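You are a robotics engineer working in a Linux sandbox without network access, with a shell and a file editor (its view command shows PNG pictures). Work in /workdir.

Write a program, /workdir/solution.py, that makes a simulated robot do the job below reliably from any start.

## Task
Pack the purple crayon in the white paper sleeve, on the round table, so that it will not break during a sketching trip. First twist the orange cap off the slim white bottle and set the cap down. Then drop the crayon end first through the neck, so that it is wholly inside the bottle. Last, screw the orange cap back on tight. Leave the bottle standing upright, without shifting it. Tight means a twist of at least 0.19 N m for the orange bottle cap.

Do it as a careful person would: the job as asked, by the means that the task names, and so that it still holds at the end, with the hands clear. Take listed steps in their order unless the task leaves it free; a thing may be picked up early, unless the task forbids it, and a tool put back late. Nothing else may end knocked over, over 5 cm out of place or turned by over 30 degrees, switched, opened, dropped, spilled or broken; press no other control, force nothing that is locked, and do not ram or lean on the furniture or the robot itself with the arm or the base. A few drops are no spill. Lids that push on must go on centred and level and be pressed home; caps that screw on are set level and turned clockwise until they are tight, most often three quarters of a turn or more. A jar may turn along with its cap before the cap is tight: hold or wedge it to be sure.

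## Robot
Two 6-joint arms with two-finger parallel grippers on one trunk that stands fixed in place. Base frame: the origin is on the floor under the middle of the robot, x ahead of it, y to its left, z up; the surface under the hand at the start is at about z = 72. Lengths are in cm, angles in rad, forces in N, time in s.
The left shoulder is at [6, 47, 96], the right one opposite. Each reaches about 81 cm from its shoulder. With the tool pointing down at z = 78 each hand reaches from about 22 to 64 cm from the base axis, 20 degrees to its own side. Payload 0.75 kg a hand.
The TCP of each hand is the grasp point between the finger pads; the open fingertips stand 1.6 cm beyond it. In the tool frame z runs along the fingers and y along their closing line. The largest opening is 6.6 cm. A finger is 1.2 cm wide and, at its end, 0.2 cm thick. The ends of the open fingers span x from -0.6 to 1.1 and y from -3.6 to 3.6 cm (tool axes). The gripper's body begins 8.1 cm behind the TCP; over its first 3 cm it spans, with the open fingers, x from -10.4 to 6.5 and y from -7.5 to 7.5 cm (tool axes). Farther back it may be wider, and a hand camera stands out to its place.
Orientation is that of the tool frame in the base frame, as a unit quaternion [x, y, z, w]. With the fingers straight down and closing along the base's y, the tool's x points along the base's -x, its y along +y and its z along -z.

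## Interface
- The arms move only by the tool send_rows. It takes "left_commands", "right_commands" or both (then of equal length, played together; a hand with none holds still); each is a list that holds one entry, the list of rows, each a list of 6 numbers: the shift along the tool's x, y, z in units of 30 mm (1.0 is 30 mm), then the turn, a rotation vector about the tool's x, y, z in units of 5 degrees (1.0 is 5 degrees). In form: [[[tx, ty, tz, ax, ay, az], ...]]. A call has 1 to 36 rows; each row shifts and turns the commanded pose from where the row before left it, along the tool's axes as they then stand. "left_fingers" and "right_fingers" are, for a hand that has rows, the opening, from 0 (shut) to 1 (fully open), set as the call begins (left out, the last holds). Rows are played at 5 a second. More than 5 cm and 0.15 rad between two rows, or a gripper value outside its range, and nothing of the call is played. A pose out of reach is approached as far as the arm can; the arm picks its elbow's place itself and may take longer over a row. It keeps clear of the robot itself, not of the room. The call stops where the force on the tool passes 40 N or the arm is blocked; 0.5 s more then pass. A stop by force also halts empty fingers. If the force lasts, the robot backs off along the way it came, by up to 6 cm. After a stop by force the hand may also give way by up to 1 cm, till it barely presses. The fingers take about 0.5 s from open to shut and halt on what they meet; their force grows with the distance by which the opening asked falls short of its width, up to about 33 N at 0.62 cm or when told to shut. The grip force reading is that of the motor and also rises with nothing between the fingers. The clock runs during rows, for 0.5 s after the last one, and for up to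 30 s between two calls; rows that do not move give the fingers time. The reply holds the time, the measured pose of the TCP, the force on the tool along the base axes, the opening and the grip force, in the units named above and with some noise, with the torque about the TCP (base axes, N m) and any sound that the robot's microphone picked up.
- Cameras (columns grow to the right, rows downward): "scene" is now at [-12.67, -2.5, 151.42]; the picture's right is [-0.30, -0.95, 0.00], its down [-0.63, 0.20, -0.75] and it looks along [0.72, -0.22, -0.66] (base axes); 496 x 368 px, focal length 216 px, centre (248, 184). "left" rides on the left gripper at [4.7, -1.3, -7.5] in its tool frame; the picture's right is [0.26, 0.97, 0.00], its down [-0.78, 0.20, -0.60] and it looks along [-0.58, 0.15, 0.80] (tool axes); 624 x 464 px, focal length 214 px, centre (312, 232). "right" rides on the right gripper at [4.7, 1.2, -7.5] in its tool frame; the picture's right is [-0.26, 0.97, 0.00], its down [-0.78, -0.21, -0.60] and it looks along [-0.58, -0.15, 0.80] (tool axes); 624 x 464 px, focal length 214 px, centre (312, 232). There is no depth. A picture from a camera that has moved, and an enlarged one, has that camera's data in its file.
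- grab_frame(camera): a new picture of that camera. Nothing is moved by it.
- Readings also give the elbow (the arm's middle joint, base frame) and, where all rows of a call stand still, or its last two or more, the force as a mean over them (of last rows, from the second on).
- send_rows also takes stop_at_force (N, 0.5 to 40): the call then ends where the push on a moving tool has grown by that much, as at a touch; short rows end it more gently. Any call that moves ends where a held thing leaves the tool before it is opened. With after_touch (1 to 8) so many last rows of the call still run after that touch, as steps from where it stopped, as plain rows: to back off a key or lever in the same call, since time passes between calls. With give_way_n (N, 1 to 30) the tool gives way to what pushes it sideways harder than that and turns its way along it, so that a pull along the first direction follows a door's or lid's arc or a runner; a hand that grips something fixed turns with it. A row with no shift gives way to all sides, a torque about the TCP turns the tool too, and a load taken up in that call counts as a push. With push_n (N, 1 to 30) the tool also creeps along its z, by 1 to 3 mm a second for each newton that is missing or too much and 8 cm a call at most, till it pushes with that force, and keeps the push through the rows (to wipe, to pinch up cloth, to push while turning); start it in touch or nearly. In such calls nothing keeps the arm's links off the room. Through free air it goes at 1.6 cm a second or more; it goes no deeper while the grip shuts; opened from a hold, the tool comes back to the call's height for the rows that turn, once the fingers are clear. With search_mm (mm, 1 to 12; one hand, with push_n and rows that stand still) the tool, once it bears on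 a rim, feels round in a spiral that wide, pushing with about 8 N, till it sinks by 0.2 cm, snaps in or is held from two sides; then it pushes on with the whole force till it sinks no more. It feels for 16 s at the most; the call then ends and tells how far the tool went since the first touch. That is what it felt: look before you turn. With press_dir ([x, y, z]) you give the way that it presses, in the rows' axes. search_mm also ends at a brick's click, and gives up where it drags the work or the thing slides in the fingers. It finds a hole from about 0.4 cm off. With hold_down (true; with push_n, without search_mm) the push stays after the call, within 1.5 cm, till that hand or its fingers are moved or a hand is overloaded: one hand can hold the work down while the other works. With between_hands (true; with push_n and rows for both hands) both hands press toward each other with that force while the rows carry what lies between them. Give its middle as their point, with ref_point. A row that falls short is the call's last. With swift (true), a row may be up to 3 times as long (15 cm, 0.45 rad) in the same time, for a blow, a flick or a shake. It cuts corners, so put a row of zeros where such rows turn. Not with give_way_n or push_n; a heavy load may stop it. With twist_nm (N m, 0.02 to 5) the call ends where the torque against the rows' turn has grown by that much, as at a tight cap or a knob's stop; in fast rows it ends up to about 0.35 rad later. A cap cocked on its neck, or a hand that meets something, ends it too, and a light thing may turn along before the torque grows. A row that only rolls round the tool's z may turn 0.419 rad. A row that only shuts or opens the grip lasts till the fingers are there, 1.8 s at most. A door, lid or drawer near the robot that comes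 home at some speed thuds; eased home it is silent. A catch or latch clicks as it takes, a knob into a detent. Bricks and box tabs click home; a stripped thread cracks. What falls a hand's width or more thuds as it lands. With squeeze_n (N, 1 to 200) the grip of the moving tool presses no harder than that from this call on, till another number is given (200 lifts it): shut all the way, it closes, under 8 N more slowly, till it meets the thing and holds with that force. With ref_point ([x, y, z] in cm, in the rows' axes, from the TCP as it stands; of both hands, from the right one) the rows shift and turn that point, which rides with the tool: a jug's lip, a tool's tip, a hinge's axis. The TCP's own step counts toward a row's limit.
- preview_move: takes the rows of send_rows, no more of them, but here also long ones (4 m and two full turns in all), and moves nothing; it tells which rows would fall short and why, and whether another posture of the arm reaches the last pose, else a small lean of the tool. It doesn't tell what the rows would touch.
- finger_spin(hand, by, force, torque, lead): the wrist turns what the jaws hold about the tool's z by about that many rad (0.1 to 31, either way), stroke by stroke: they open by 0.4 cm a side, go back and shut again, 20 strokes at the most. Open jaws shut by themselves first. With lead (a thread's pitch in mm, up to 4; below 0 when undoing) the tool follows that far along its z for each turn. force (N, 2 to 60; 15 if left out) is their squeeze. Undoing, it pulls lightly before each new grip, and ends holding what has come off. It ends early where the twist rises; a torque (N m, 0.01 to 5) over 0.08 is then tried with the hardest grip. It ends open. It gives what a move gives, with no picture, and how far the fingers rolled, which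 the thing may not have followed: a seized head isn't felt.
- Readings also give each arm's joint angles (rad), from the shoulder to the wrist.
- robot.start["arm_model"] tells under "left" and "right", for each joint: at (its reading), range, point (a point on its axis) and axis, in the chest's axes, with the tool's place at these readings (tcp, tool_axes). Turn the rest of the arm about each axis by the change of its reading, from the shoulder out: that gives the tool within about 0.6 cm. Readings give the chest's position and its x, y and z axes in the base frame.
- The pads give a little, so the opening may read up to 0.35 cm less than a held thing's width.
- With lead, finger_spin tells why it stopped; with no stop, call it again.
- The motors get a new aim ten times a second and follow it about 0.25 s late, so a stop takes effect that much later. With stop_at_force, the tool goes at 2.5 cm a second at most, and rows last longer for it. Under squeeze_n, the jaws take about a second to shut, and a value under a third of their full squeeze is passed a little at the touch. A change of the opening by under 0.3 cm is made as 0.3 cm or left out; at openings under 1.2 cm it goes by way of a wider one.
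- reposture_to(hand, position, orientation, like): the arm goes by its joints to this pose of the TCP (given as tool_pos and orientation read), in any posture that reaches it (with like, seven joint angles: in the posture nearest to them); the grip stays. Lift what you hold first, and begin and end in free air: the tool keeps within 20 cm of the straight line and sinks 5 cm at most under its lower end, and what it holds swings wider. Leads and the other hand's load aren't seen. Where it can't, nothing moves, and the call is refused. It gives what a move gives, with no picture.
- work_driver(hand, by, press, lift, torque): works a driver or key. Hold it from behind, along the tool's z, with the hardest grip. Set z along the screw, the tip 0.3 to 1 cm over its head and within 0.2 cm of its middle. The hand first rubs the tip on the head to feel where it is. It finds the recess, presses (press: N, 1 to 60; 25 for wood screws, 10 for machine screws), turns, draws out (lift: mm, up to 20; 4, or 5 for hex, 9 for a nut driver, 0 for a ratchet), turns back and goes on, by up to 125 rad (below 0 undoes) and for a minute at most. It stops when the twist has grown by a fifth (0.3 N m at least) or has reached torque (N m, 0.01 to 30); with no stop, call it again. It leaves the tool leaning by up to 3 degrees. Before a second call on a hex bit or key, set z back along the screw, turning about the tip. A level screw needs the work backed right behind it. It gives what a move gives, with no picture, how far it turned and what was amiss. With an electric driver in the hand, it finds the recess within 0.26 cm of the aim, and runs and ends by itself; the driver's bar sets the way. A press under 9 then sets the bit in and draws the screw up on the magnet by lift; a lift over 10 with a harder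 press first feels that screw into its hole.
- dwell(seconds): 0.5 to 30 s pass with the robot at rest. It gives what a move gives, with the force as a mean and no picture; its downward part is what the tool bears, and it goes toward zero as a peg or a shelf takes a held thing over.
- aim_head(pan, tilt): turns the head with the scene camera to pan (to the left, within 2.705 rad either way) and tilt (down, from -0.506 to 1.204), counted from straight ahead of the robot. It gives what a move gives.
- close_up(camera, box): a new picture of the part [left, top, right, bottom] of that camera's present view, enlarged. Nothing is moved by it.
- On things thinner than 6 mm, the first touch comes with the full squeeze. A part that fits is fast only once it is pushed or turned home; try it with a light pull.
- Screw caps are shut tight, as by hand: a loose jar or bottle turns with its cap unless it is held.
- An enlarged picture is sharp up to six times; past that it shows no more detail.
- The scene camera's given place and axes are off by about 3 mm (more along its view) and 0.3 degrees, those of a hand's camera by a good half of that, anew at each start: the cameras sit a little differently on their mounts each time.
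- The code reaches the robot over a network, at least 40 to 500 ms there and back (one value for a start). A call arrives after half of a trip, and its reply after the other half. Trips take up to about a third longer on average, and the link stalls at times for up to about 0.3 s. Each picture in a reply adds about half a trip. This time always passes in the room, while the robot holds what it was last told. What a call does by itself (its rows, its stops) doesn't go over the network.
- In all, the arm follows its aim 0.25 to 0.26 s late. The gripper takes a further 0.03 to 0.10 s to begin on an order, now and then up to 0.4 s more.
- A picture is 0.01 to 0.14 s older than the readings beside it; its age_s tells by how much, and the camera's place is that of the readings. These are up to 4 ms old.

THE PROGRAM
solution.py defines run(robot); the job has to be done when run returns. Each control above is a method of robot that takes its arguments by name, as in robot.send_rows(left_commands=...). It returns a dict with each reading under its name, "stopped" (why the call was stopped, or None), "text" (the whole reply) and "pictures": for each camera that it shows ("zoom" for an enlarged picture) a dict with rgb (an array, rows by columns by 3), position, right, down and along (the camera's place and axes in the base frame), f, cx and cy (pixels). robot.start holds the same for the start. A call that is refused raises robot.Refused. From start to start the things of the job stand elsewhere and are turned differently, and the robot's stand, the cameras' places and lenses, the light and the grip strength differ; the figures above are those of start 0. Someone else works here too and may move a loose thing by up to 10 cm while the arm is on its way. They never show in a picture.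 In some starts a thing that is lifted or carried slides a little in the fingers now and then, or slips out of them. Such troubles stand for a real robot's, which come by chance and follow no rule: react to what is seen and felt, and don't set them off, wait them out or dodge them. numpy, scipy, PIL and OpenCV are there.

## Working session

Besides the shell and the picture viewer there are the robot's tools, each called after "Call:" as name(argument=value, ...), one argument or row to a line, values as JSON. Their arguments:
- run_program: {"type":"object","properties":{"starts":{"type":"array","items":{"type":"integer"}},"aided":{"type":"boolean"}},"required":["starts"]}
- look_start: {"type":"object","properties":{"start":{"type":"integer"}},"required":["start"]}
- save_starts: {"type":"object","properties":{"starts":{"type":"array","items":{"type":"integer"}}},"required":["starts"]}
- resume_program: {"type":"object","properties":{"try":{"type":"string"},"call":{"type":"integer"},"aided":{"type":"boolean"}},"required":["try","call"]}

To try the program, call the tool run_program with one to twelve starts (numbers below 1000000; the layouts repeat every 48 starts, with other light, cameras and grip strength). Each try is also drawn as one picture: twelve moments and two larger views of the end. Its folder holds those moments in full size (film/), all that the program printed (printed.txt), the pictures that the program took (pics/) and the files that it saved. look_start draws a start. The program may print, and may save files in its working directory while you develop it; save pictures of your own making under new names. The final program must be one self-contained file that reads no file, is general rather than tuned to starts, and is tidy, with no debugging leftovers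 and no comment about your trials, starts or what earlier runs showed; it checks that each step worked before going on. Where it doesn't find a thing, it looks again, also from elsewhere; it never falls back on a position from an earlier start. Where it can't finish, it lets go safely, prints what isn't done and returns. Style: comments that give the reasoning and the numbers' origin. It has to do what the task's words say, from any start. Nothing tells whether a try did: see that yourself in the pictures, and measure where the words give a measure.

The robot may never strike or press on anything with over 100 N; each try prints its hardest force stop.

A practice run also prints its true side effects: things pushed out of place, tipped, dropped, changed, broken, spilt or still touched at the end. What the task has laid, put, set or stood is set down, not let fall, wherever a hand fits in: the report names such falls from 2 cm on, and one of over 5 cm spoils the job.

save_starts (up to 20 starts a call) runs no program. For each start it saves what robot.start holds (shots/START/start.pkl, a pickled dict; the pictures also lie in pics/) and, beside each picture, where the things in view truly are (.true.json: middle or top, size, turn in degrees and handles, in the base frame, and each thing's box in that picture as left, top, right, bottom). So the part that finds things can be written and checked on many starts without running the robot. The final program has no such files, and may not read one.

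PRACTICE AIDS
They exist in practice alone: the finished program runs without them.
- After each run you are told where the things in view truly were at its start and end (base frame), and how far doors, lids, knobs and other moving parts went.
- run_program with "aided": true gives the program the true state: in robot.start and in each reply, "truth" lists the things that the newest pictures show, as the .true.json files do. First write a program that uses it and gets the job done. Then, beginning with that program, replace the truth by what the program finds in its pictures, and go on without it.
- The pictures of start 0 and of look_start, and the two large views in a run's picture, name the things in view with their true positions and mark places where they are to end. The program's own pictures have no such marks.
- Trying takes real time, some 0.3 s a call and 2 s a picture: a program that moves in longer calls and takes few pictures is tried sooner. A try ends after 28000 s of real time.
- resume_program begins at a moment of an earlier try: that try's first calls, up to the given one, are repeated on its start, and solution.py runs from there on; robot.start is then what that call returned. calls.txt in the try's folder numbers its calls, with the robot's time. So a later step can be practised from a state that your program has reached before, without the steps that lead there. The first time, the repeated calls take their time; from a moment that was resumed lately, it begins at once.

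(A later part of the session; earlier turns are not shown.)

```bash
cd /workdir; wc -l src/*.py; cat src/c_arm.py
```

```text
  109 src/a_head.py
  309 src/b_vision.py
  355 src/c_arm.py
   79 src/d_room.py
  816 src/e_job.py
 1668 total


# ---------------------------------------------------------------- the arms

OPEN = 6.6    # the largest opening
TIP = 1.6     # how far the fingertips stand beyond the TCP
STILL = [0.0] * 6
# Joints that choose between the two wrist postures: bent down, or in line with the forearm.
WRIST_DOWN = np.array([0, 0, 2, 0, 1.4, 0])
WRIST_AHEAD = np.zeros(6)


def block(x, y, z):
    return list(product(*[np.linspace(low, high, int((high - low) / 2.6) + 2) for low, high in (x, y, z)]))


# Points on the hand, in the tool's axes: the body (a cross within the task's bounds), the wrist, and
# the open fingers, which are wedges that grow by 0.3 cm a cm.
HULL = np.array(block((-2.6, 2.6), (-7.5, 7.5), (-11.5, -7.5)) + block((-10.4, 6.5), (-2.3, 2.3), (-13, -8))
                + block((-3, 3), (-3, 3), (-24, -13))
                + [(x * (0.85 + 0.3 * d), y * (3.5 + 0.3 * d), TIP - d)
                   for x in (-1, 0, 1) for y in (-1, 1) for d in (0, 2.3, 4.6, 7)])


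class Trouble(Exception):
    """A step has not worked."""


class Link:
    """The robot's calls; keeps the newest readings."""

    def __init__(self, robot):
        self.robot = robot
        self.now = dict(robot.start)

    def __call__(self, name, **arguments):
        try:
            reply = getattr(self.robot, name)(**arguments)
        except self.robot.Refused as refusal:
            raise Trouble(f"{name} was refused: {refusal}") from None
        self.now.update({key: value for key, value in reply.items() if value is not None})
        return reply


def close_up(link, camera, whole, points, margin):
    """An enlarged picture (six times at most) that holds these points, with a margin (rad) round them."""
    uv = whole.pixel(points)
    low, high = uv.min(0) - margin * whole.f, uv.max(0) + margin * whole.f
    half = whole.size * np.clip(np.max((high - low) / whole.size), 1 / 6, 1) / 2
    middle = np.clip((low + high) / 2, half, whole.size - half)
    box = [int(round(v)) for v in np.append(middle - half, middle + half)]
    return View(link("close_up", camera=camera, box=box)["pictures"]["zoom"])


class Chain:
    """An arm's geometry, from the robot's arm model: waist, shoulder, elbow and a wrist whose three axes meet."""

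    LIVE = [0, 1, 3, 4, 5, 6]   # the third of the seven listed joints does not move

    def __init__(self, model, chest):
        points = np.array(model["point"] + [model["tcp"]]) + chest
        self.shoulder = points[1]
        self.upper, self.fore, self.nose = norm(np.diff(points[[1, 3, 5, 7]], axis=0), axis=1)
        upper = points[3] - points[1]
        # the upper arm is cranked: it leans by this much more than the shoulder reads
        self.kink = np.arctan2(upper @ np.cross(model["axis"][1], UP), upper[2]) - model["at"][1]
        mirror = np.sign(model["axis"][0][2])
        self.signs = np.array([mirror, 1, 1, mirror, 1, mirror])
        self.limits = np.sort(np.array(model["range"])[self.LIVE].T * self.signs, axis=0)

    def forward(self, q):
        waist = about_z(q[0])
        forearm = waist @ about_y(q[1] + q[2])
        axes = forearm @ about_z(q[3]) @ about_y(q[4]) @ about_z(q[5])
        elbow = self.shoulder + self.upper * waist @ about_y(q[1] + self.kink)[:, 2]
        return elbow + self.fore * forearm[:, 2] + self.nose * axes[:, 2], axes

    def slack(self, place, axes):
        """How much farther from the shoulder the wrist could be."""
        return self.upper + self.fore - norm(place - self.nose * axes[:, 2] - self.shoulder)

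    def inverse(self, place, axes):
        """Both wrist postures with the elbow up; none if the pose is out of reach."""
        wrist = place - self.nose * axes[:, 2] - self.shoulder
        span = norm(wrist)
        if not 5 < span < self.upper + self.fore - 0.05:
            return []
        uneven = (self.upper ** 2 - self.fore ** 2) / span
        up, down = np.arccos((span + uneven) / 2 / self.upper), np.arccos((span - uneven) / 2 / self.fore)
        yaw, lean = np.arctan2(wrist[1], wrist[0]), np.arccos(wrist[2] / span)
        rest = (about_z(yaw) @ about_y(lean + down)).T @ axes
        return [np.array([yaw, lean - up - self.kink, up + down + self.kink,
                          np.arctan2(s * rest[1, 2], s * rest[0, 2]), s * np.arccos(np.clip(rest[2, 2], -1, 1)),
                          np.arctan2(s * rest[2, 1], -s * rest[2, 0])]) for s in (1, -1)]


class Arm:
    """One arm. Poses (place, axes) are true ones, as far as its camera has shown; joint angles are read ones."""

    def __init__(self, link, hand):
        self.link, self.hand = link, hand
        self.chain = Chain(link.now["arm_model"][hand], link.now["chest position"])
        self.shoulder = self.chain.shoulder
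        self.errors = np.zeros(12)   # the joints' zeros; shift and turn of the camera on its mount
        self.sightings = []
        self.droop = np.zeros(6)     # what the joints have lately fallen short by, beyond their usual sag
        self.load = []               # points on what it carries, in the tool's axes
        self.rest = None             # the pose in which what it carries would rest on the table
        self.aim = self.chain.forward(self.joints)   # the commanded pose, from which rows count
        self.picture = link.now["pictures"][hand]
        place, axes = self.aim
        lens = View(self.picture)
        self.lens = axes.T @ (lens.eye - place), lens.axes @ axes

    def read(self, name):
        return self.link.now[f"{self.hand}_{name}"]

    @property
    def joints(self):
        """The encoders' steps of 1.5 mrad, refined with the finer reading of the tool's place."""
        q = np.array(self.read("joint angles"))[Chain.LIVE] * self.chain.signs
        place = self.chain.forward(q)[0]
        jac = np.column_stack([(self.chain.forward(q + d)[0] - place) / 1e-4 for d in 1e-4 * np.eye(6)])
        return q + np.linalg.solve(jac.T @ jac + 200 * np.eye(6), jac.T @ (self.read("tool_pos") - place))

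    @property
    def calibrated(self):
        return len(self.sightings) >= 4

    def forward(self, q):
        return self.chain.forward(q + self.errors[:6])

    @property
    def pose(self):
        return self.forward(self.joints)

    def postures(self, place, axes, margin=0.0):
        """The joints for that pose that keep this margin from their stops."""
        found = [(q - self.errors[:6] + np.pi) % (2 * np.pi) - np.pi for q in self.chain.inverse(place, axes)]
        low, high = self.chain.limits
        return [q for q in found if np.all((q >= low + margin) & (q <= high - margin))]

    def nearest(self, place, axes, like, margin=0.0):
        return min(self.postures(place, axes, margin), key=lambda q: norm(q - like), default=None)

    def hull(self, place, axes):
        return place + np.vstack([HULL, *self.load]) @ axes.T

    def span(self, places):
        return norm(places[..., :2] - self.shoulder[:2], axis=-1)

    def outward(self, place):
        return unit((place - self.shoulder) * [1, 1, 0])

    def pitched(self, place, pitch):
        """Tool axes pointing away from the shoulder and down by pitch degrees, the camera below."""
        out, a = self.outward(place), np.radians(pitch)
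        return frame(out * np.cos(a) - UP * np.sin(a), -out * np.sin(a) - UP * np.cos(a))

    def over(self, place, axis, roll):
        """Tool axes pointing down along that axis, with the last joint at this angle."""
        q = self.nearest(place, bend(UP, axis) @ self.pitched(place, 90), WRIST_DOWN)
        if q is None:
            raise Trouble(f"the {self.hand} arm cannot reach down at {np.round(place, 1)}")
        return self.forward(np.append(q[:5], roll))[1]

    # --- the hand's camera

    def hides(self, view, points):
        """Which of these points the fingers cover in that view."""
        place, axes = self.pose
        x, y, z = np.moveaxis((view.between(points) - place) @ axes, -1, 0)
        wedge, out = 0.3 * (TIP - z), np.abs(y) - self.read("grip_width") / 2
        return np.any((z < TIP + 0.1) & (np.abs(x - 0.25) < 1.0 + wedge) & (out > -0.1) & (out < 0.5 + wedge), 1)

    def camera(self, q, eye, axes, errors):
        """The true place and axes of the camera from those that are given at these joints."""
        (read, read_axes), (true, true_axes) = self.chain.forward(q), self.chain.forward(q + errors[:6])
        return (true + true_axes @ (read_axes.T @ (eye - read) + errors[6:9]),
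                axes @ read_axes @ (true_axes @ turn(errors[9:])).T)

    def look(self, points, margin=0.08):
        """An enlarged picture of these points, with the camera's true pose."""
        q, whole = self.joints, View(self.picture)
        place, axes = self.chain.forward(q)
        whole.eye, whole.axes = self.camera(q, place + axes @ self.lens[0], self.lens[1] @ axes.T, self.errors)
        view = close_up(self.link, self.hand, whole, points, margin)
        view.given = self.joints, view.eye, view.axes
        view.eye, view.axes = self.camera(*view.given, self.errors)
        return view

    def learn(self, view, seen, foot):
        """Add a sighting of the upright bottle at a known place, and fit the errors to all sightings."""
        # beyond the picture's own doubt, play in the gears leaves about 1 mm and 0.2 degrees
        doubt = seen.doubt + np.diag(np.square([0.1, 0.1, 0.1, 0.0035, 0.0035]))
        self.sightings.append((view.given, view.axes @ (seen.base - view.eye), view.axes @ seen.axis, foot,
                               square_to(seen.axis), np.linalg.cholesky(np.linalg.inv(doubt)).T))
        # the errors' sizes as the task gives them: degrees at the hand; 2 mm and 0.2 degrees for the camera
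        usual = np.array([0.02, 0.025, 0.025, 0.05, 0.05, 0.05] + [0.2] * 3 + [0.004] * 3)

        def misses(scaled):
            out = [scaled]
            for given, base, axis, place, across, weight in self.sightings:
                eye, axes = self.camera(*given, scaled * usual)
                out.append(weight @ np.append(eye + base @ axes - place, across @ (axis @ axes - UP)))
            return np.concatenate(out)

        self.errors = least_squares(misses, self.errors / usual, loss="soft_l1", f_scale=2.0).x * usual

    # --- motion

    def band(self, q):
        """How far the command must lie from each joint before it slides: the middle and the half width.

        The middle is the sag under the links' weight, the half width the friction (both measured
        by turning each joint back and forth).
        """
        upper, fore = np.sin(q[1] + self.chain.kink), np.sin(q[1] + q[2])
        nose = self.chain.forward(q)[1][:, 2] @ about_z(q[0])[:, 0]
        sag = np.array([0, 0.021 * upper + 0.0075 * fore, 0.0066 * fore + 0.0014 * nose, 0, 0.0044 * nose, 0])
        return self.droop - sag, np.array([0.003, 0.019, 0.006, 0.003, 0.004, 0.004])

    def rows_to(self, poses):
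        """Rows (in units of 3 cm and 5 degrees) that lead the command through these read poses."""
        rows = []
        for place, axes in poses:
            start, start_axes = self.aim
            spin = rotvec(start_axes.T @ axes)
            count = int(max(norm(place - start) / 4.5, norm(spin) / 0.14)) + 1   # a row may be 5 cm and 0.15 rad
            for i in range(count):
                shift = (start_axes @ turn(spin * i / count)).T @ (place - start) / count
                rows.append([float(v) for v in np.append(shift / 3.0, np.degrees(spin / count) / 5.0)])
            self.aim = place, axes
        return rows

    def send(self, rows, fingers=None, **options):
        if fingers is not None:
            options[f"{self.hand}_fingers"] = float(np.clip(fingers / OPEN, 0, 1))
        for i in range(0, len(rows), 36):
            reply = self.link("send_rows", **{f"{self.hand}_commands": [rows[i:i + 36]]}, **options)
            if reply["stopped"]:
                self.halt(reply["stopped"])
            if "out of reach" in reply["text"]:
                raise Trouble(f"the {self.hand} arm fell short of its aim")

    def halt(self, why):
        self.aim = self.chain.forward(self.joints)   # a stop sets the command to the measured pose
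        raise Trouble(f"the {self.hand} arm was stopped: {why}")

    def open(self, width=OPEN):
        self.send([STILL] * 2, fingers=width)

    def grip(self, squeeze, width, spare=0.25):
        """Shut the fingers on a thing of that width."""
        self.send([STILL] * 6, fingers=0, squeeze_n=squeeze)
        if self.read("grip_width") > width:
            self.send([STILL] * 6)   # the gripper is late at times
        self.check_grip(width, spare)

    def check_grip(self, width, spare=0.25):
        """The pads give, and the thing may lie a little askew."""
        if not 0.7 * width - 0.1 < self.read("grip_width") < width + spare:
            raise Trouble(f"the {self.hand} fingers read {self.read('grip_width')} cm on a thing of {width} cm")

    def nudge(self, shift):
        """Move the command alone, as for a light lasting push."""
        self.send(self.rows_to([(self.aim[0] + shift, self.aim[1])]))

    def roll(self, by, rate, rise=0.0):
        """Turn the last joint alone, by rate rad a row at most, and rise meanwhile as a thread does."""
        count = int(abs(by) / rate) + 1
        place, axes = self.aim
        self.aim = place - rise * axes[:, 2], axes @ about_z(by)
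        row = [0.0, 0.0, float(-rise / count / 3.0), 0.0, 0.0, float(np.degrees(by / count) / 5.0)]
        self.send([row] * count + [STILL] * 2)

    def path(self, place, axes=None, step=2.0):
        """The joints along the straight way to that pose; None if it leaves the reach or flips the wrist."""
        path = [self.joints]
        start, start_axes = self.forward(path[0])
        spin = rotvec(start_axes.T @ axes) if axes is not None else np.zeros(3)
        count = int(max(norm(place - start) / step, norm(spin) / 0.1)) + 1
        for share in np.arange(1, count + 1) / count:
            path.append(self.nearest(start + share * (place - start), start_axes @ turn(share * spin), path[-1]))
            if path[-1] is None or np.abs(path[-1] - path[-2]).max() > 0.6:
                return None
        return path

    def line(self, place, axes=None, step=2.0, free=True):
        """Go straight, by that step a row. Only a move through free air tells of the droop.

        The command leads each joint by its friction, and at the end goes back to the middle of
        the band, so that the arm neither creeps on nor presses.
        """
        path = self.path(place, axes, step)
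        if path is None:
            raise Trouble(f"the {self.hand} arm has no straight way to {np.round(place, 1)}")
        aims, way = [], np.zeros(6)
        for before, q in zip(path, path[1:]):
            way = np.clip(way + (q - before) / 0.003, -1, 1)   # a joint that barely moves is barely led
            middle, half = self.band(q)
            if not aims:
                aims.append(before + middle + way * half)
            aims.append(q + middle + way * half)
        self.send(self.rows_to([self.chain.forward(q) for q in aims + [aims[-1], path[-1] + middle]]))
        if free:
            self.droop = np.clip(self.droop + 0.4 * np.clip(path[-1] - self.joints, -0.015, 0.015), -0.012, 0.012)

    def sink(self, place, axes):
        """Go down toward that pose, and tell whether something bears the tool before it is there.

        In free air the tool ends within 0.3 cm of its aim, and friction reads as up to 15 N. Height
        left over and upward force together pass the limit only on something firm.
        """
        self.line(place, axes, step=0.4, free=False)
        print('    sink', (self.pose[0] - place).round(2), self.read('contact_force'))  # dbg
        return self.pose[0][2] - place[2] + self.read("contact_force")[2] / 40 > 0.7

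    def lower(self, place, axes):
        """Go down to where something stops the tool at about that place."""
        if not any(self.sink(place - depth * UP, axes) for depth in np.arange(0.4, 2.3, 0.3)):
            raise Trouble(f"nothing bears the {self.hand} tool at {np.round(place, 1)}")

    def settle(self, place, axes, within=0.15, tries=4, step=2.0):
        """Go straight, and again till the tool is there; its height scatters three times as much as the rest."""
        for _ in range(tries):
            self.line(place, axes, step)
            here, here_axes = self.pose
            miss = norm((here - place) * [1, 1, 0.35])
            print('    settle', self.hand, (here - place).round(2), np.degrees(rotvec(here_axes @ axes.T)).round(2))  # dbg
            if miss > 1.2:   # more than friction explains: do not push on
                raise Trouble(f"something keeps the {self.hand} tool {miss:.1f} cm off its aim")
            if miss < within and norm(rotvec(here_axes.T @ axes)) < 0.1 * within:
                return

    def swing(self, goal):
        """Go by the joints. A swing that strays far from the straight line is refused, so it is cut in pieces."""
        start, stride, left = self.joints, 1.5, True
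        while left:
            left = int(np.abs(goal - start)[:5].max() / stride)
            q = start + (goal - start) / (left + 1)
            place, axes = self.chain.forward(q + self.band(q)[0])
            try:
                stopped = self.link("reposture_to", hand=self.hand, position=[float(v) for v in place],
                                    orientation=[float(v) for v in Rotation.from_matrix(axes).as_quat()],
                                    like=[float(v) for v in np.insert(q * self.chain.signs, 2, 0.0)])["stopped"]
            except Trouble:
                print('   refused', start.round(2), q.round(2))  # dbg
                stride, left = np.abs(q - start)[:5].max() * 0.6, True
                if stride < 0.1:
                    raise
                continue
            start, self.aim = q, (place, axes)
            if stopped:
                self.halt(stopped)
```

```bash
cd /workdir; sed -n 1,420p src/e_job.py
```

```text
# ---------------------------------------------------------------- the job

STROKE = 2.8      # the last joint is turned this far either way, a little short of its stops
THREAD = 0.3      # how far the cap rises in one turn
CAP_GRIP = 1.9    # the TCP over the cap's lower edge: the fingertips end just above that edge
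ON_CAP = CAP_SEAT + CAP_GRIP
# The holding hand lies nearly level, as it reaches farthest so, and just high enough for its camera,
# which hangs below it, to clear the table.
HOLD_HEIGHT, HOLD_PITCH = 9.3, 8
DOWN_REACH = 57   # how far from its shoulder a hand can work while it points straight down
OPEN_SPOT = np.array([39.0, 0.0, TABLE])   # both hands reach this place with ease

# A way to take the crayon. end (1: the point, -1: the butt) goes into the neck first. tilt leans the
# fingers toward that end, and skew turns them off the crayon's line (both in degrees). With a drag,
# it is not packed yet but only slid that way over the table.
Grasp = namedtuple("Grasp", "cost arm place axes hull gap tilt end skew drag", defaults=[None])


def spread(points, foot):
    """The least distance from these points to a bottle that stands there."""
    return np.hypot(np.maximum(norm(points[:, :2] - foot[:2], axis=1) - CAP_WIDTH / 2, 0),
                    np.maximum(points[:, 2] - TABLE - 16, 0)).min()


def off_trunk(points):
    """The least distance from these points to the robot's own platform."""
    return norm(np.maximum(points[:, ::2] - PLATFORM, 0), axis=1).min()


class Job:
    """The steps of the job, and what is known of its things."""

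    def __init__(self, robot):
        self.link = Link(robot)
        self.scene = Scene(self.link)
        self.arms = [Arm(self.link, "left"), Arm(self.link, "right")]
        self.shape = CAPPED            # how the bottle looked last
        self.foot = self.home = None   # where the bottle stands, and where it has to end
        self.touched = False           # whether a hand may have moved it since it was last seen
        self.cap = self.spot = None    # where the loose cap is, and where it was set down
        self.crayon = None
        self.packed = False
        self.tried = []                # the hands and ends with which the crayon has been taken

    # --- getting about

    def other(self, arm):
        return self.arms[arm is self.arms[0]]

    def roles(self, foot):
        """The nearer hand turns the cap, since a hand that points down reaches less far; the other holds."""
        return sorted(self.arms, key=lambda arm: arm.span(foot))

    def clearances(self, arm, place, axes):
        """The hand's distances from the table, the bottle, the other hand, the platform and other things.

        4 cm is ample. The last two are drawn too large already, and so get a head start.
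        """
        points, other = arm.hull(place, axes), self.other(arm)
        return np.array([points[:, 2].min() - TABLE, 5 if self.foot is None else spread(points, self.foot),
                         cdist(points[::2], other.hull(*other.pose)[::2]).min() - 1,
                         off_trunk(points) + 3, self.scene.gap(points) + 1.5])

    def travel(self, arm, goal):
        """Swing to these joints, by way of raised poses where the hand would pass too near something."""
        def over(q):
            """The pose itself and poses over it, drawn in (the reach shrinks with height) or not, by height."""
            place, axes = arm.forward(q)
            higher = [(lift, arm.nearest(place + lift * (UP - draw * arm.outward(place)), axes, q, 0.05))
                      for lift, draw in product((6, 12, 18), (0.6, 0.2, -0.2)) if place[2] < TABLE + 30]
            return [(0, tuple(q))] + [(lift, tuple(q)) for lift, q in higher if q is not None]

        @cache
        def leg(a, b):
            """The least share of the needed clearances that a swing between these joints keeps."""
            between = np.linspace(a, b, 2 + int(12 * np.abs(np.subtract(a, b)).max()))
            return min(np.min(self.clearances(arm, *arm.forward(q)) / needed) for q in between)

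        def room(stops):
            return min(map(leg, stops, stops[1:]))

        start = arm.joints
        # no way can keep farther off than its own ends do
        needed = np.clip(0.8 * np.minimum(*[self.clearances(arm, *arm.forward(q)) for q in (start, goal)]), 0.01, 4)
        pairs = sorted(product(over(start), over(goal)), key=lambda pair: pair[0][0] + pair[1][0])
        ways = [(tuple(start), first, last, tuple(goal)) for (_, first), (_, last) in pairs]
        stops = next((way for way in ways if room(way) >= 1), None) or max(ways, key=room)
        if room(stops) < 0.37:   # 1.5 cm of the 4
            raise Trouble(f"the {arm.hand} arm has no free way")
        print('  travel', arm.hand, goal.round(2), 'stops', len(set(stops)), round(room(stops), 1), needed.round(1))  # dbg
        for before, q in zip(stops, stops[1:]):
            if q != before:
                arm.swing(np.array(q))

    def go(self, arm, place, axes, like=None):
        q = arm.nearest(place, axes, arm.joints if like is None else like)
        if q is None:
            raise Trouble(f"the {arm.hand} arm cannot reach {np.round(place, 1)}")
        self.travel(arm, q)

    def set_down(self, arm):
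        """Lower what the hand carries till the table bears it, ease off and let go."""
        place, axes = arm.rest
        off = arm.pose[0] - place
        if off[2] > 5 and norm(off[:2]) > 2:
            self.go(arm, place + 5 * UP, axes)
        arm.line(place + UP, axes)
        arm.lower(place, axes)
        arm.line(arm.pose[0], free=False)
        arm.rest = None
        arm.open()

    def park(self, arm):
        """Put down what the hand has, back away from it and go out of the head camera's sight."""
        if arm.rest and arm.read("grip_width") > 0.3:
            if arm.load and spread(arm.hull(*arm.pose), self.foot) < 2:   # first up, off the neck
                arm.line(arm.pose[0] + 5 * UP, step=0.7, free=False)
            self.set_down(arm)
        arm.rest, arm.load = None, []
        if arm.read("grip_width") < OPEN - 0.3:
            arm.open()
        place, axes = arm.pose
        if place[2] < TABLE + 20:   # something may stand between the fingers
            back = UP if axes[2, 2] < -0.7 else -axes[:, 2]
            for way in (8 * back, 4 * back + 6 * UP, 8 * UP, -4 * axes[:, 2]):
                if arm.path(place + way):
                    arm.line(place + way)
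                    break
        side = np.array([24, np.sign(arm.shoulder[1]) * 38, 104])
        if norm(place - side) > 6:
            self.go(arm, side, arm.pitched(side, 90), WRIST_DOWN)

    def clear(self):
        """Park both hands: first the steeper, upper one, while the other may still steady the bottle."""
        upper, lower = sorted(self.arms, key=lambda arm: arm.pose[1][2, 2])
        try:
            self.park(upper)
        finally:
            self.park(lower)

    # --- finding things

    def note_bottle(self, shape, seen):
        """Take note of how and where the bottle is seen; tell how far that is from where it was."""
        moved = np.zeros(3) if self.foot is None else seen.base - self.foot
        if self.home is None:
            self.home = seen.base
        elif not self.touched and norm(moved) > 1:
            self.home = self.home + moved   # someone else has put it there, so there it belongs
        self.shape, self.foot, self.touched = shape, seen.base, False
        return norm(moved)

    def glance(self):
        """Seek the bottle with the head's camera, with the cap or without; tell how far it has moved, if it is seen."""
        for shape, radius in ((CAPPED, 11), (UNCAPPED, 3)):   # white alone is too common to seek far
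            seen = self.foot is not None and self.scene.find_near(shape, self.foot, radius)
            if seen:
                return self.note_bottle(shape, seen)
        seen = self.scene.find(self.shape, self.foot)
        return seen and self.note_bottle(self.shape, seen)

    def find_bottle(self):
        """Find the bottle anew, with the head's camera or else with those of the hands."""
        if self.glance() is None:
            self.note_bottle(*self.look_about([CAPPED, UNCAPPED], self.foot, "bottle"))

    def viewpoint(self, arm, target, back, side, height, roll, leeway=40):
        """Joints that aim the hand's camera at the target from that place, or by the leeway farther back."""
        out = arm.outward(target)
        for back in np.arange(back, back + leeway, 1.5):
            eye = target - back * out + side * np.cross(UP, out) + height * UP
            axes = frame(target - eye, -out - UP) @ about_z(roll) @ about_y(0.3)   # 0.3: it looks past the fingers
            place = eye - axes @ arm.lens[0]
            q = arm.nearest(place, axes, WRIST_DOWN, 0.1)
            if q is not None and arm.chain.slack(place, axes) > 3.5 and self.clearances(arm, place, axes).min() > 4:
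                return q
        return None

    def sight(self, arm):
        """Let the arm learn from a look at the bottle; at first its camera may point wrong by 9 degrees."""
        new = len(arm.sightings) < 2
        view = arm.look(bottle_points(self.foot), 0.16 if new else 0.08)
        base, axis = snap(view, self.foot, UP, self.shape, 0.16 if new else 0.1, arm.hides)
        seen = fit(view, base, axis, self.shape, hidden=arm.hides)
        if seen and seen.share.min() > 0.4 and seen.share.mean() > 0.6:
            arm.learn(view, seen, self.foot)
        print('  sight', arm.hand, seen and ((seen.base + 10 * seen.axis - self.foot - 10 * UP).round(2), np.degrees(seen.axis[:2]).round(1), seen.share.round(2)), np.degrees(arm.errors[:6]).round(1), arm.errors[6:9].round(2))  # dbg

    def calibrate(self, arm):
        """Look at the bottle from several sides, and with the wrist rolled, till the arm's errors are known."""
        for _ in range(3):
            if arm.calibrated:
                return
            for view in [(10, 0, 23, 0), (12, 10, 22, 0), (6, 0, 22, 1.5), (6, 0, 22, -1.5), (12, -10, 22, 0),
                         (20, 0, 15, 0)]:
                q = self.viewpoint(arm, self.foot + 8 * UP, *view)
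                if q is not None:
                    self.travel(arm, q)
                    self.sight(arm)
            self.park(arm)
            if (self.glance() or 0) > 0.4:   # it was moved meanwhile, which spoils the sightings
                arm.sightings, arm.errors = [], np.zeros(12)
        if not arm.calibrated:
            raise Trouble(f"the {arm.hand} camera does not make out the bottle")

    def look_about(self, shapes, place, name):
        """Seek a thing with the hands' cameras, at that place and over the table's halves; give shape and pose."""
        targets = [p for p in (place, self.scene.MIDDLE - (0, 14, 0), self.scene.MIDDLE + (0, 14, 0)) if p is not None]
        for target, (back, roll) in product(targets, ((20, 0), (5, 1.5))):   # aslant, then steeply
            arm = min(self.arms, key=lambda arm: (not arm.calibrated, arm.span(target)))
            q = self.viewpoint(arm, target + 5 * UP, back, 0, 31, roll)   # higher than the brushes
            if q is None:
                continue
            self.travel(arm, q)
            view = arm.look([target + 5 * UP], 0.5)
            found = [locate(view, shape, target, 22, 0.01 if arm.calibrated else 2, arm.hides) for shape in shapes]
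            self.park(arm)
            for shape, seen in zip(shapes, found):
                if seen and not arm.calibrated:   # the bottle stands upright, which tells how far the camera leans
                    level = view.eye + bend(seen.axis, UP) @ (seen.base - view.eye)
                    seen = seen._replace(base=view.meet(level, TABLE * UP))
                if seen:
                    return shape, seen
        raise Trouble(f"the {name} is not to be seen")

    def find(self, parts, last, name):
        """Find a small thing with the head's camera, or else with those of the hands."""
        seen = self.scene.find(parts, last)
        if not seen:
            self.calibrate(self.roles(self.foot)[0])
            behind = self.foot + 7 * unit((self.foot - self.scene.whole.eye) * [1, 1, 0])   # hidden from the head
            seen = self.look_about([parts], behind if last is None else last, name)[1]
        return seen

    def take_stock(self):
        """Find what lies loose, and map the rest of the table."""
        known = [bottle_points(self.foot)]
        if self.shape is UNCAPPED:
            self.cap = self.find(LOOSE_CAP, self.cap, "cap").base
            known.append(rings(self.cap, UP, CAP, 8))
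        else:
            self.cap = None
        if not self.packed:
            self.crayon = self.find(CRAYON, self.crayon and self.crayon.base, "crayon")
            known.append(rings(self.crayon.base, self.crayon.axis, np.vstack([BUTT, POINT]), 8))
        self.scene.survey(known)

    # --- the bottle

    def hold(self, arm, pitch):
        """Take the bottle's body from the side, and keep it down on the table."""
        self.calibrate(arm)
        for _ in range(3):
            place = self.foot + HOLD_HEIGHT * UP
            axes = arm.pitched(place, pitch)
            self.go(arm, place - 9 * axes[:, 2], axes, WRIST_AHEAD)
            if (self.glance() or 0) < 0.8:   # the open fingers have 1.8 cm to spare on either side
                break
        else:
            raise Trouble("the bottle does not stay in its place")
        arm.settle(place - 4 * axes[:, 2], axes, 0.3, 2)
        arm.line(place, axes, 1.0)
        arm.grip(30, BOTTLE_WIDTH)
        self.touched = True
        arm.nudge(-0.4 * UP)
        state(arm, 'hold'); tr(self.link, 1)  # dbg

    def carry(self, goal):
        """Move the bottle, just high enough to pass over the crayon; and again if it is seen off the goal."""
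        arm = min(self.arms, key=lambda arm: max(arm.span(self.foot), arm.span(goal)))

        def bent(pitch):
            """How far the wrist keeps from straight, where it could not steer; -1 if it is near a stop."""
            ends = [arm.nearest(p, arm.pitched(p, pitch), WRIST_AHEAD, 0.15) for foot in (self.foot, goal)
                    for p in (foot + HOLD_HEIGHT * UP, foot + (HOLD_HEIGHT + 3) * UP - 8 * arm.outward(foot))]
            return min(-1 if q is None else min(-q[4], 0.6) for q in ends)

        self.hold(arm, max((25, 15, 35, 5, 45), key=bent))
        arm.rest = place, axes = arm.pose
        way = goal - self.foot
        for _ in range(3):
            arm.line(place + 1.8 * UP, step=0.7, free=False)
            place, axes = place + way, bend(arm.outward(place), arm.outward(place + way)) @ axes
            arm.line(place + 1.8 * UP, axes, 1.0, free=False)
            arm.check_grip(BOTTLE_WIDTH)
            arm.rest, self.foot = (place, axes), goal
            arm.lower(place, axes)
            seen = self.scene.find_near(self.shape, goal, 3)
            state(arm, 'carried'); tr(self.link)  # dbg
            if not seen or norm(seen.base - goal) < (0.3 if goal is self.home else 1.0):
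                break
            (place, axes), way = arm.pose, goal - seen.base
        arm.line(arm.pose[0], free=False)   # ease off, lest the bottle spring aside as it is let go
        arm.rest = None
        self.park(arm)
        self.find_bottle()

    def workable(self, foot, grasps, spare):
        """Whether the job can be done on a bottle that is brought there, with that much (cm) to spare."""
        turner, holder = self.roles(foot)
        top = foot + (ON_CAP + 2.6) * UP   # where the cap has just left the neck
        side = foot + HOLD_HEIGHT * UP + (0.3 + spare) * holder.outward(foot)
        if turner.chain.slack(top, turner.pitched(top, 90)) <= 1.5 + spare:
            return False
        if not holder.postures(side, holder.pitched(side, HOLD_PITCH)):
            return False
        if self.cap is not None:
            # the turner has to get at the loose cap, and the bottle must not sweep it along on the way
            gaps = [norm(place - self.cap) for place in np.linspace(self.foot, foot, 20)]
            if turner.span(self.cap) > DOWN_REACH or gaps[-1] < 8 + 4 * spare or min(gaps) < min(4.5, gaps[0] - 0.1):
                return False
        return self.packed or (spread(np.linspace(*crayon_ends(*self.crayon[:2]), 10), foot) > 0.8 + spare
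                               and any(spread(grasp.hull, foot) > 2.2 + spare for grasp in grasps))

    def prepare(self):
        """Clear the hands, find the things and see that they can be worked on; give the crayon's grasps."""
        self.clear()
        self.find_bottle()
        for _ in range(6):
            self.take_stock()
            grasps = [] if self.packed else self.choices()
            ready = [grasp for grasp in grasps if spread(grasp.hull, self.foot) > 2.2]
            if ready and ready[0].drag is not None:
                self.draw_in(ready[0])
            elif not self.workable(self.foot, grasps, 0):
                places = around(self.foot, 25, 1.0)
                far = norm(places - self.foot, axis=1)
                free = self.scene.room_at(places) > np.minimum(4, far - 3.5)   # the bottle hides cloth itself
                for arm in self.arms:
                    free &= arm.span(places) > 36   # nearer, the arm cannot fold enough to carry it
                goal = next((p for p in places[free][np.argsort(far[free])] if self.workable(p, grasps, 1.5)), None)
                if goal is None:
                    break
                self.carry(goal)
            elif all(arm.calibrated for arm in self.arms):
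                return ready
            for arm in self.roles(self.foot):   # this takes a while, so the things are sought anew after it
                self.calibrate(arm)
        raise Trouble("the bottle is not where both hands reach it")

    def put_back(self):
        """Stand the bottle where it stood, as nearly as the soft arms can."""
        self.clear()
        self.find_bottle()
        if norm(self.foot - self.home) > 0.6:
            self.carry(self.home)
        tr(self.link)  # dbg
        if norm(self.foot - self.home) > 0.6:
            raise Trouble("the bottle is not yet in its place")

    # --- the cap

    def beside(self, points, holder=None):
        """How far these points are from the bottle, and from that hand once it holds the bottle."""
        if holder is None:
            return spread(points, self.foot)
        held = self.foot + HOLD_HEIGHT * UP
        hand = holder.hull(held, holder.pitched(held, HOLD_PITCH))
        return min(spread(points, self.foot), cdist(points, hand).min() - 1)

    def cap_spot(self, turner, holder):
        """A pose in which the turner sets the cap on bare cloth: near by, far from the edge and the crayon."""
        places = around(self.foot, 24, 1.5)
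        places = places[self.scene.room_at(places) > 2.5]
        cost = 0.15 * norm(places - self.scene.centre, axis=1) + 0.1 * norm(places - self.foot, axis=1)
        cost -= np.minimum(self.scene.room_at(places), 7)
        if not self.packed:
            cost -= 0.5 * np.minimum(norm(places - crayon_middle(self.crayon), axis=1), 18)
        for spare, place in product((2, 0), places[np.argsort(cost)] + CAP_GRIP * UP):   # with room to spare, if any
            if 30 < turner.span(place) < DOWN_REACH - 1 - spare and norm(place - self.foot) > 10 + spare:
                axes = turner.over(place, UP, -STROKE)
                points = turner.hull(place, axes)
                if min(self.beside(points, holder) - spare, self.scene.gap(points), off_trunk(points)) > 3:
                    self.cap = self.spot = place - CAP_GRIP * UP
                    return place, axes
        raise Trouble("there is no bare place for the cap")

    def grip_cap(self, arm, roll):
        """Take the cap on the held bottle from above, with the wrist's axis on the bottle's; give that axis."""
        base = self.foot
        place = base + (ON_CAP + 5.5) * UP - 2.5 * arm.outward(base)   # drawn in, as the reach shrinks with height
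        self.go(arm, place, arm.over(place, UP, roll), WRIST_DOWN)
        for height, reach, within in ((ON_CAP + 1, 1.0, 0.4), (ON_CAP, 0.4, 0.15)):   # roughly, then finely
            seen = fit(arm.look(bottle_points(base)), base, UP, CAPPED, reach, (0.7, 0.7, 0.015), arm.hides)
            print('  see', seen and ((seen.base - base).round(2), np.degrees(seen.axis[:2]).round(1), seen.share.round(2)))  # dbg
            if not seen or seen.share[0] < 0.4:
                raise Trouble(f"the {arm.hand} camera does not find the cap on the bottle")
            axis = seen.axis
            base = seen.base + ON_CAP * (axis - UP)   # the foot of an upright bottle with its cap at that place
            place = seen.base + height * axis
            arm.settle(place, arm.over(place, axis, roll), within)
        arm.grip(30, CAP_WIDTH)
        state(arm, 'cap'); tr(self.link)  # dbg
        return axis

    def regrip(self, arm, roll):
        """Let go of the cap, turn the wrist to this angle and take the cap again."""
        arm.open(4.5)
        arm.roll(roll - arm.joints[5], 0.4)
        arm.grip(30, CAP_WIDTH)

    def loosen(self, arm, axis):
        """Break the tight cap loose. That takes nearly as much twist as the holder's grip bears.

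        So it goes in short steps, with the bottle pressed on the table, till the twist has fallen
        from about 0.4 N m to what friction alone reads.
        """
        arm.nudge(-axis)
        for step in range(8):
            arm.roll(-0.2, 0.07)
            loose = step >= 2 and arm.read("moment")[2] > -0.18
            if loose:
                break
        arm.nudge(axis)
        state(arm, 'broke'); tr(self.link, 1)  # dbg
        if not loose:
            raise Trouble("the bottle turns along with its cap")
```

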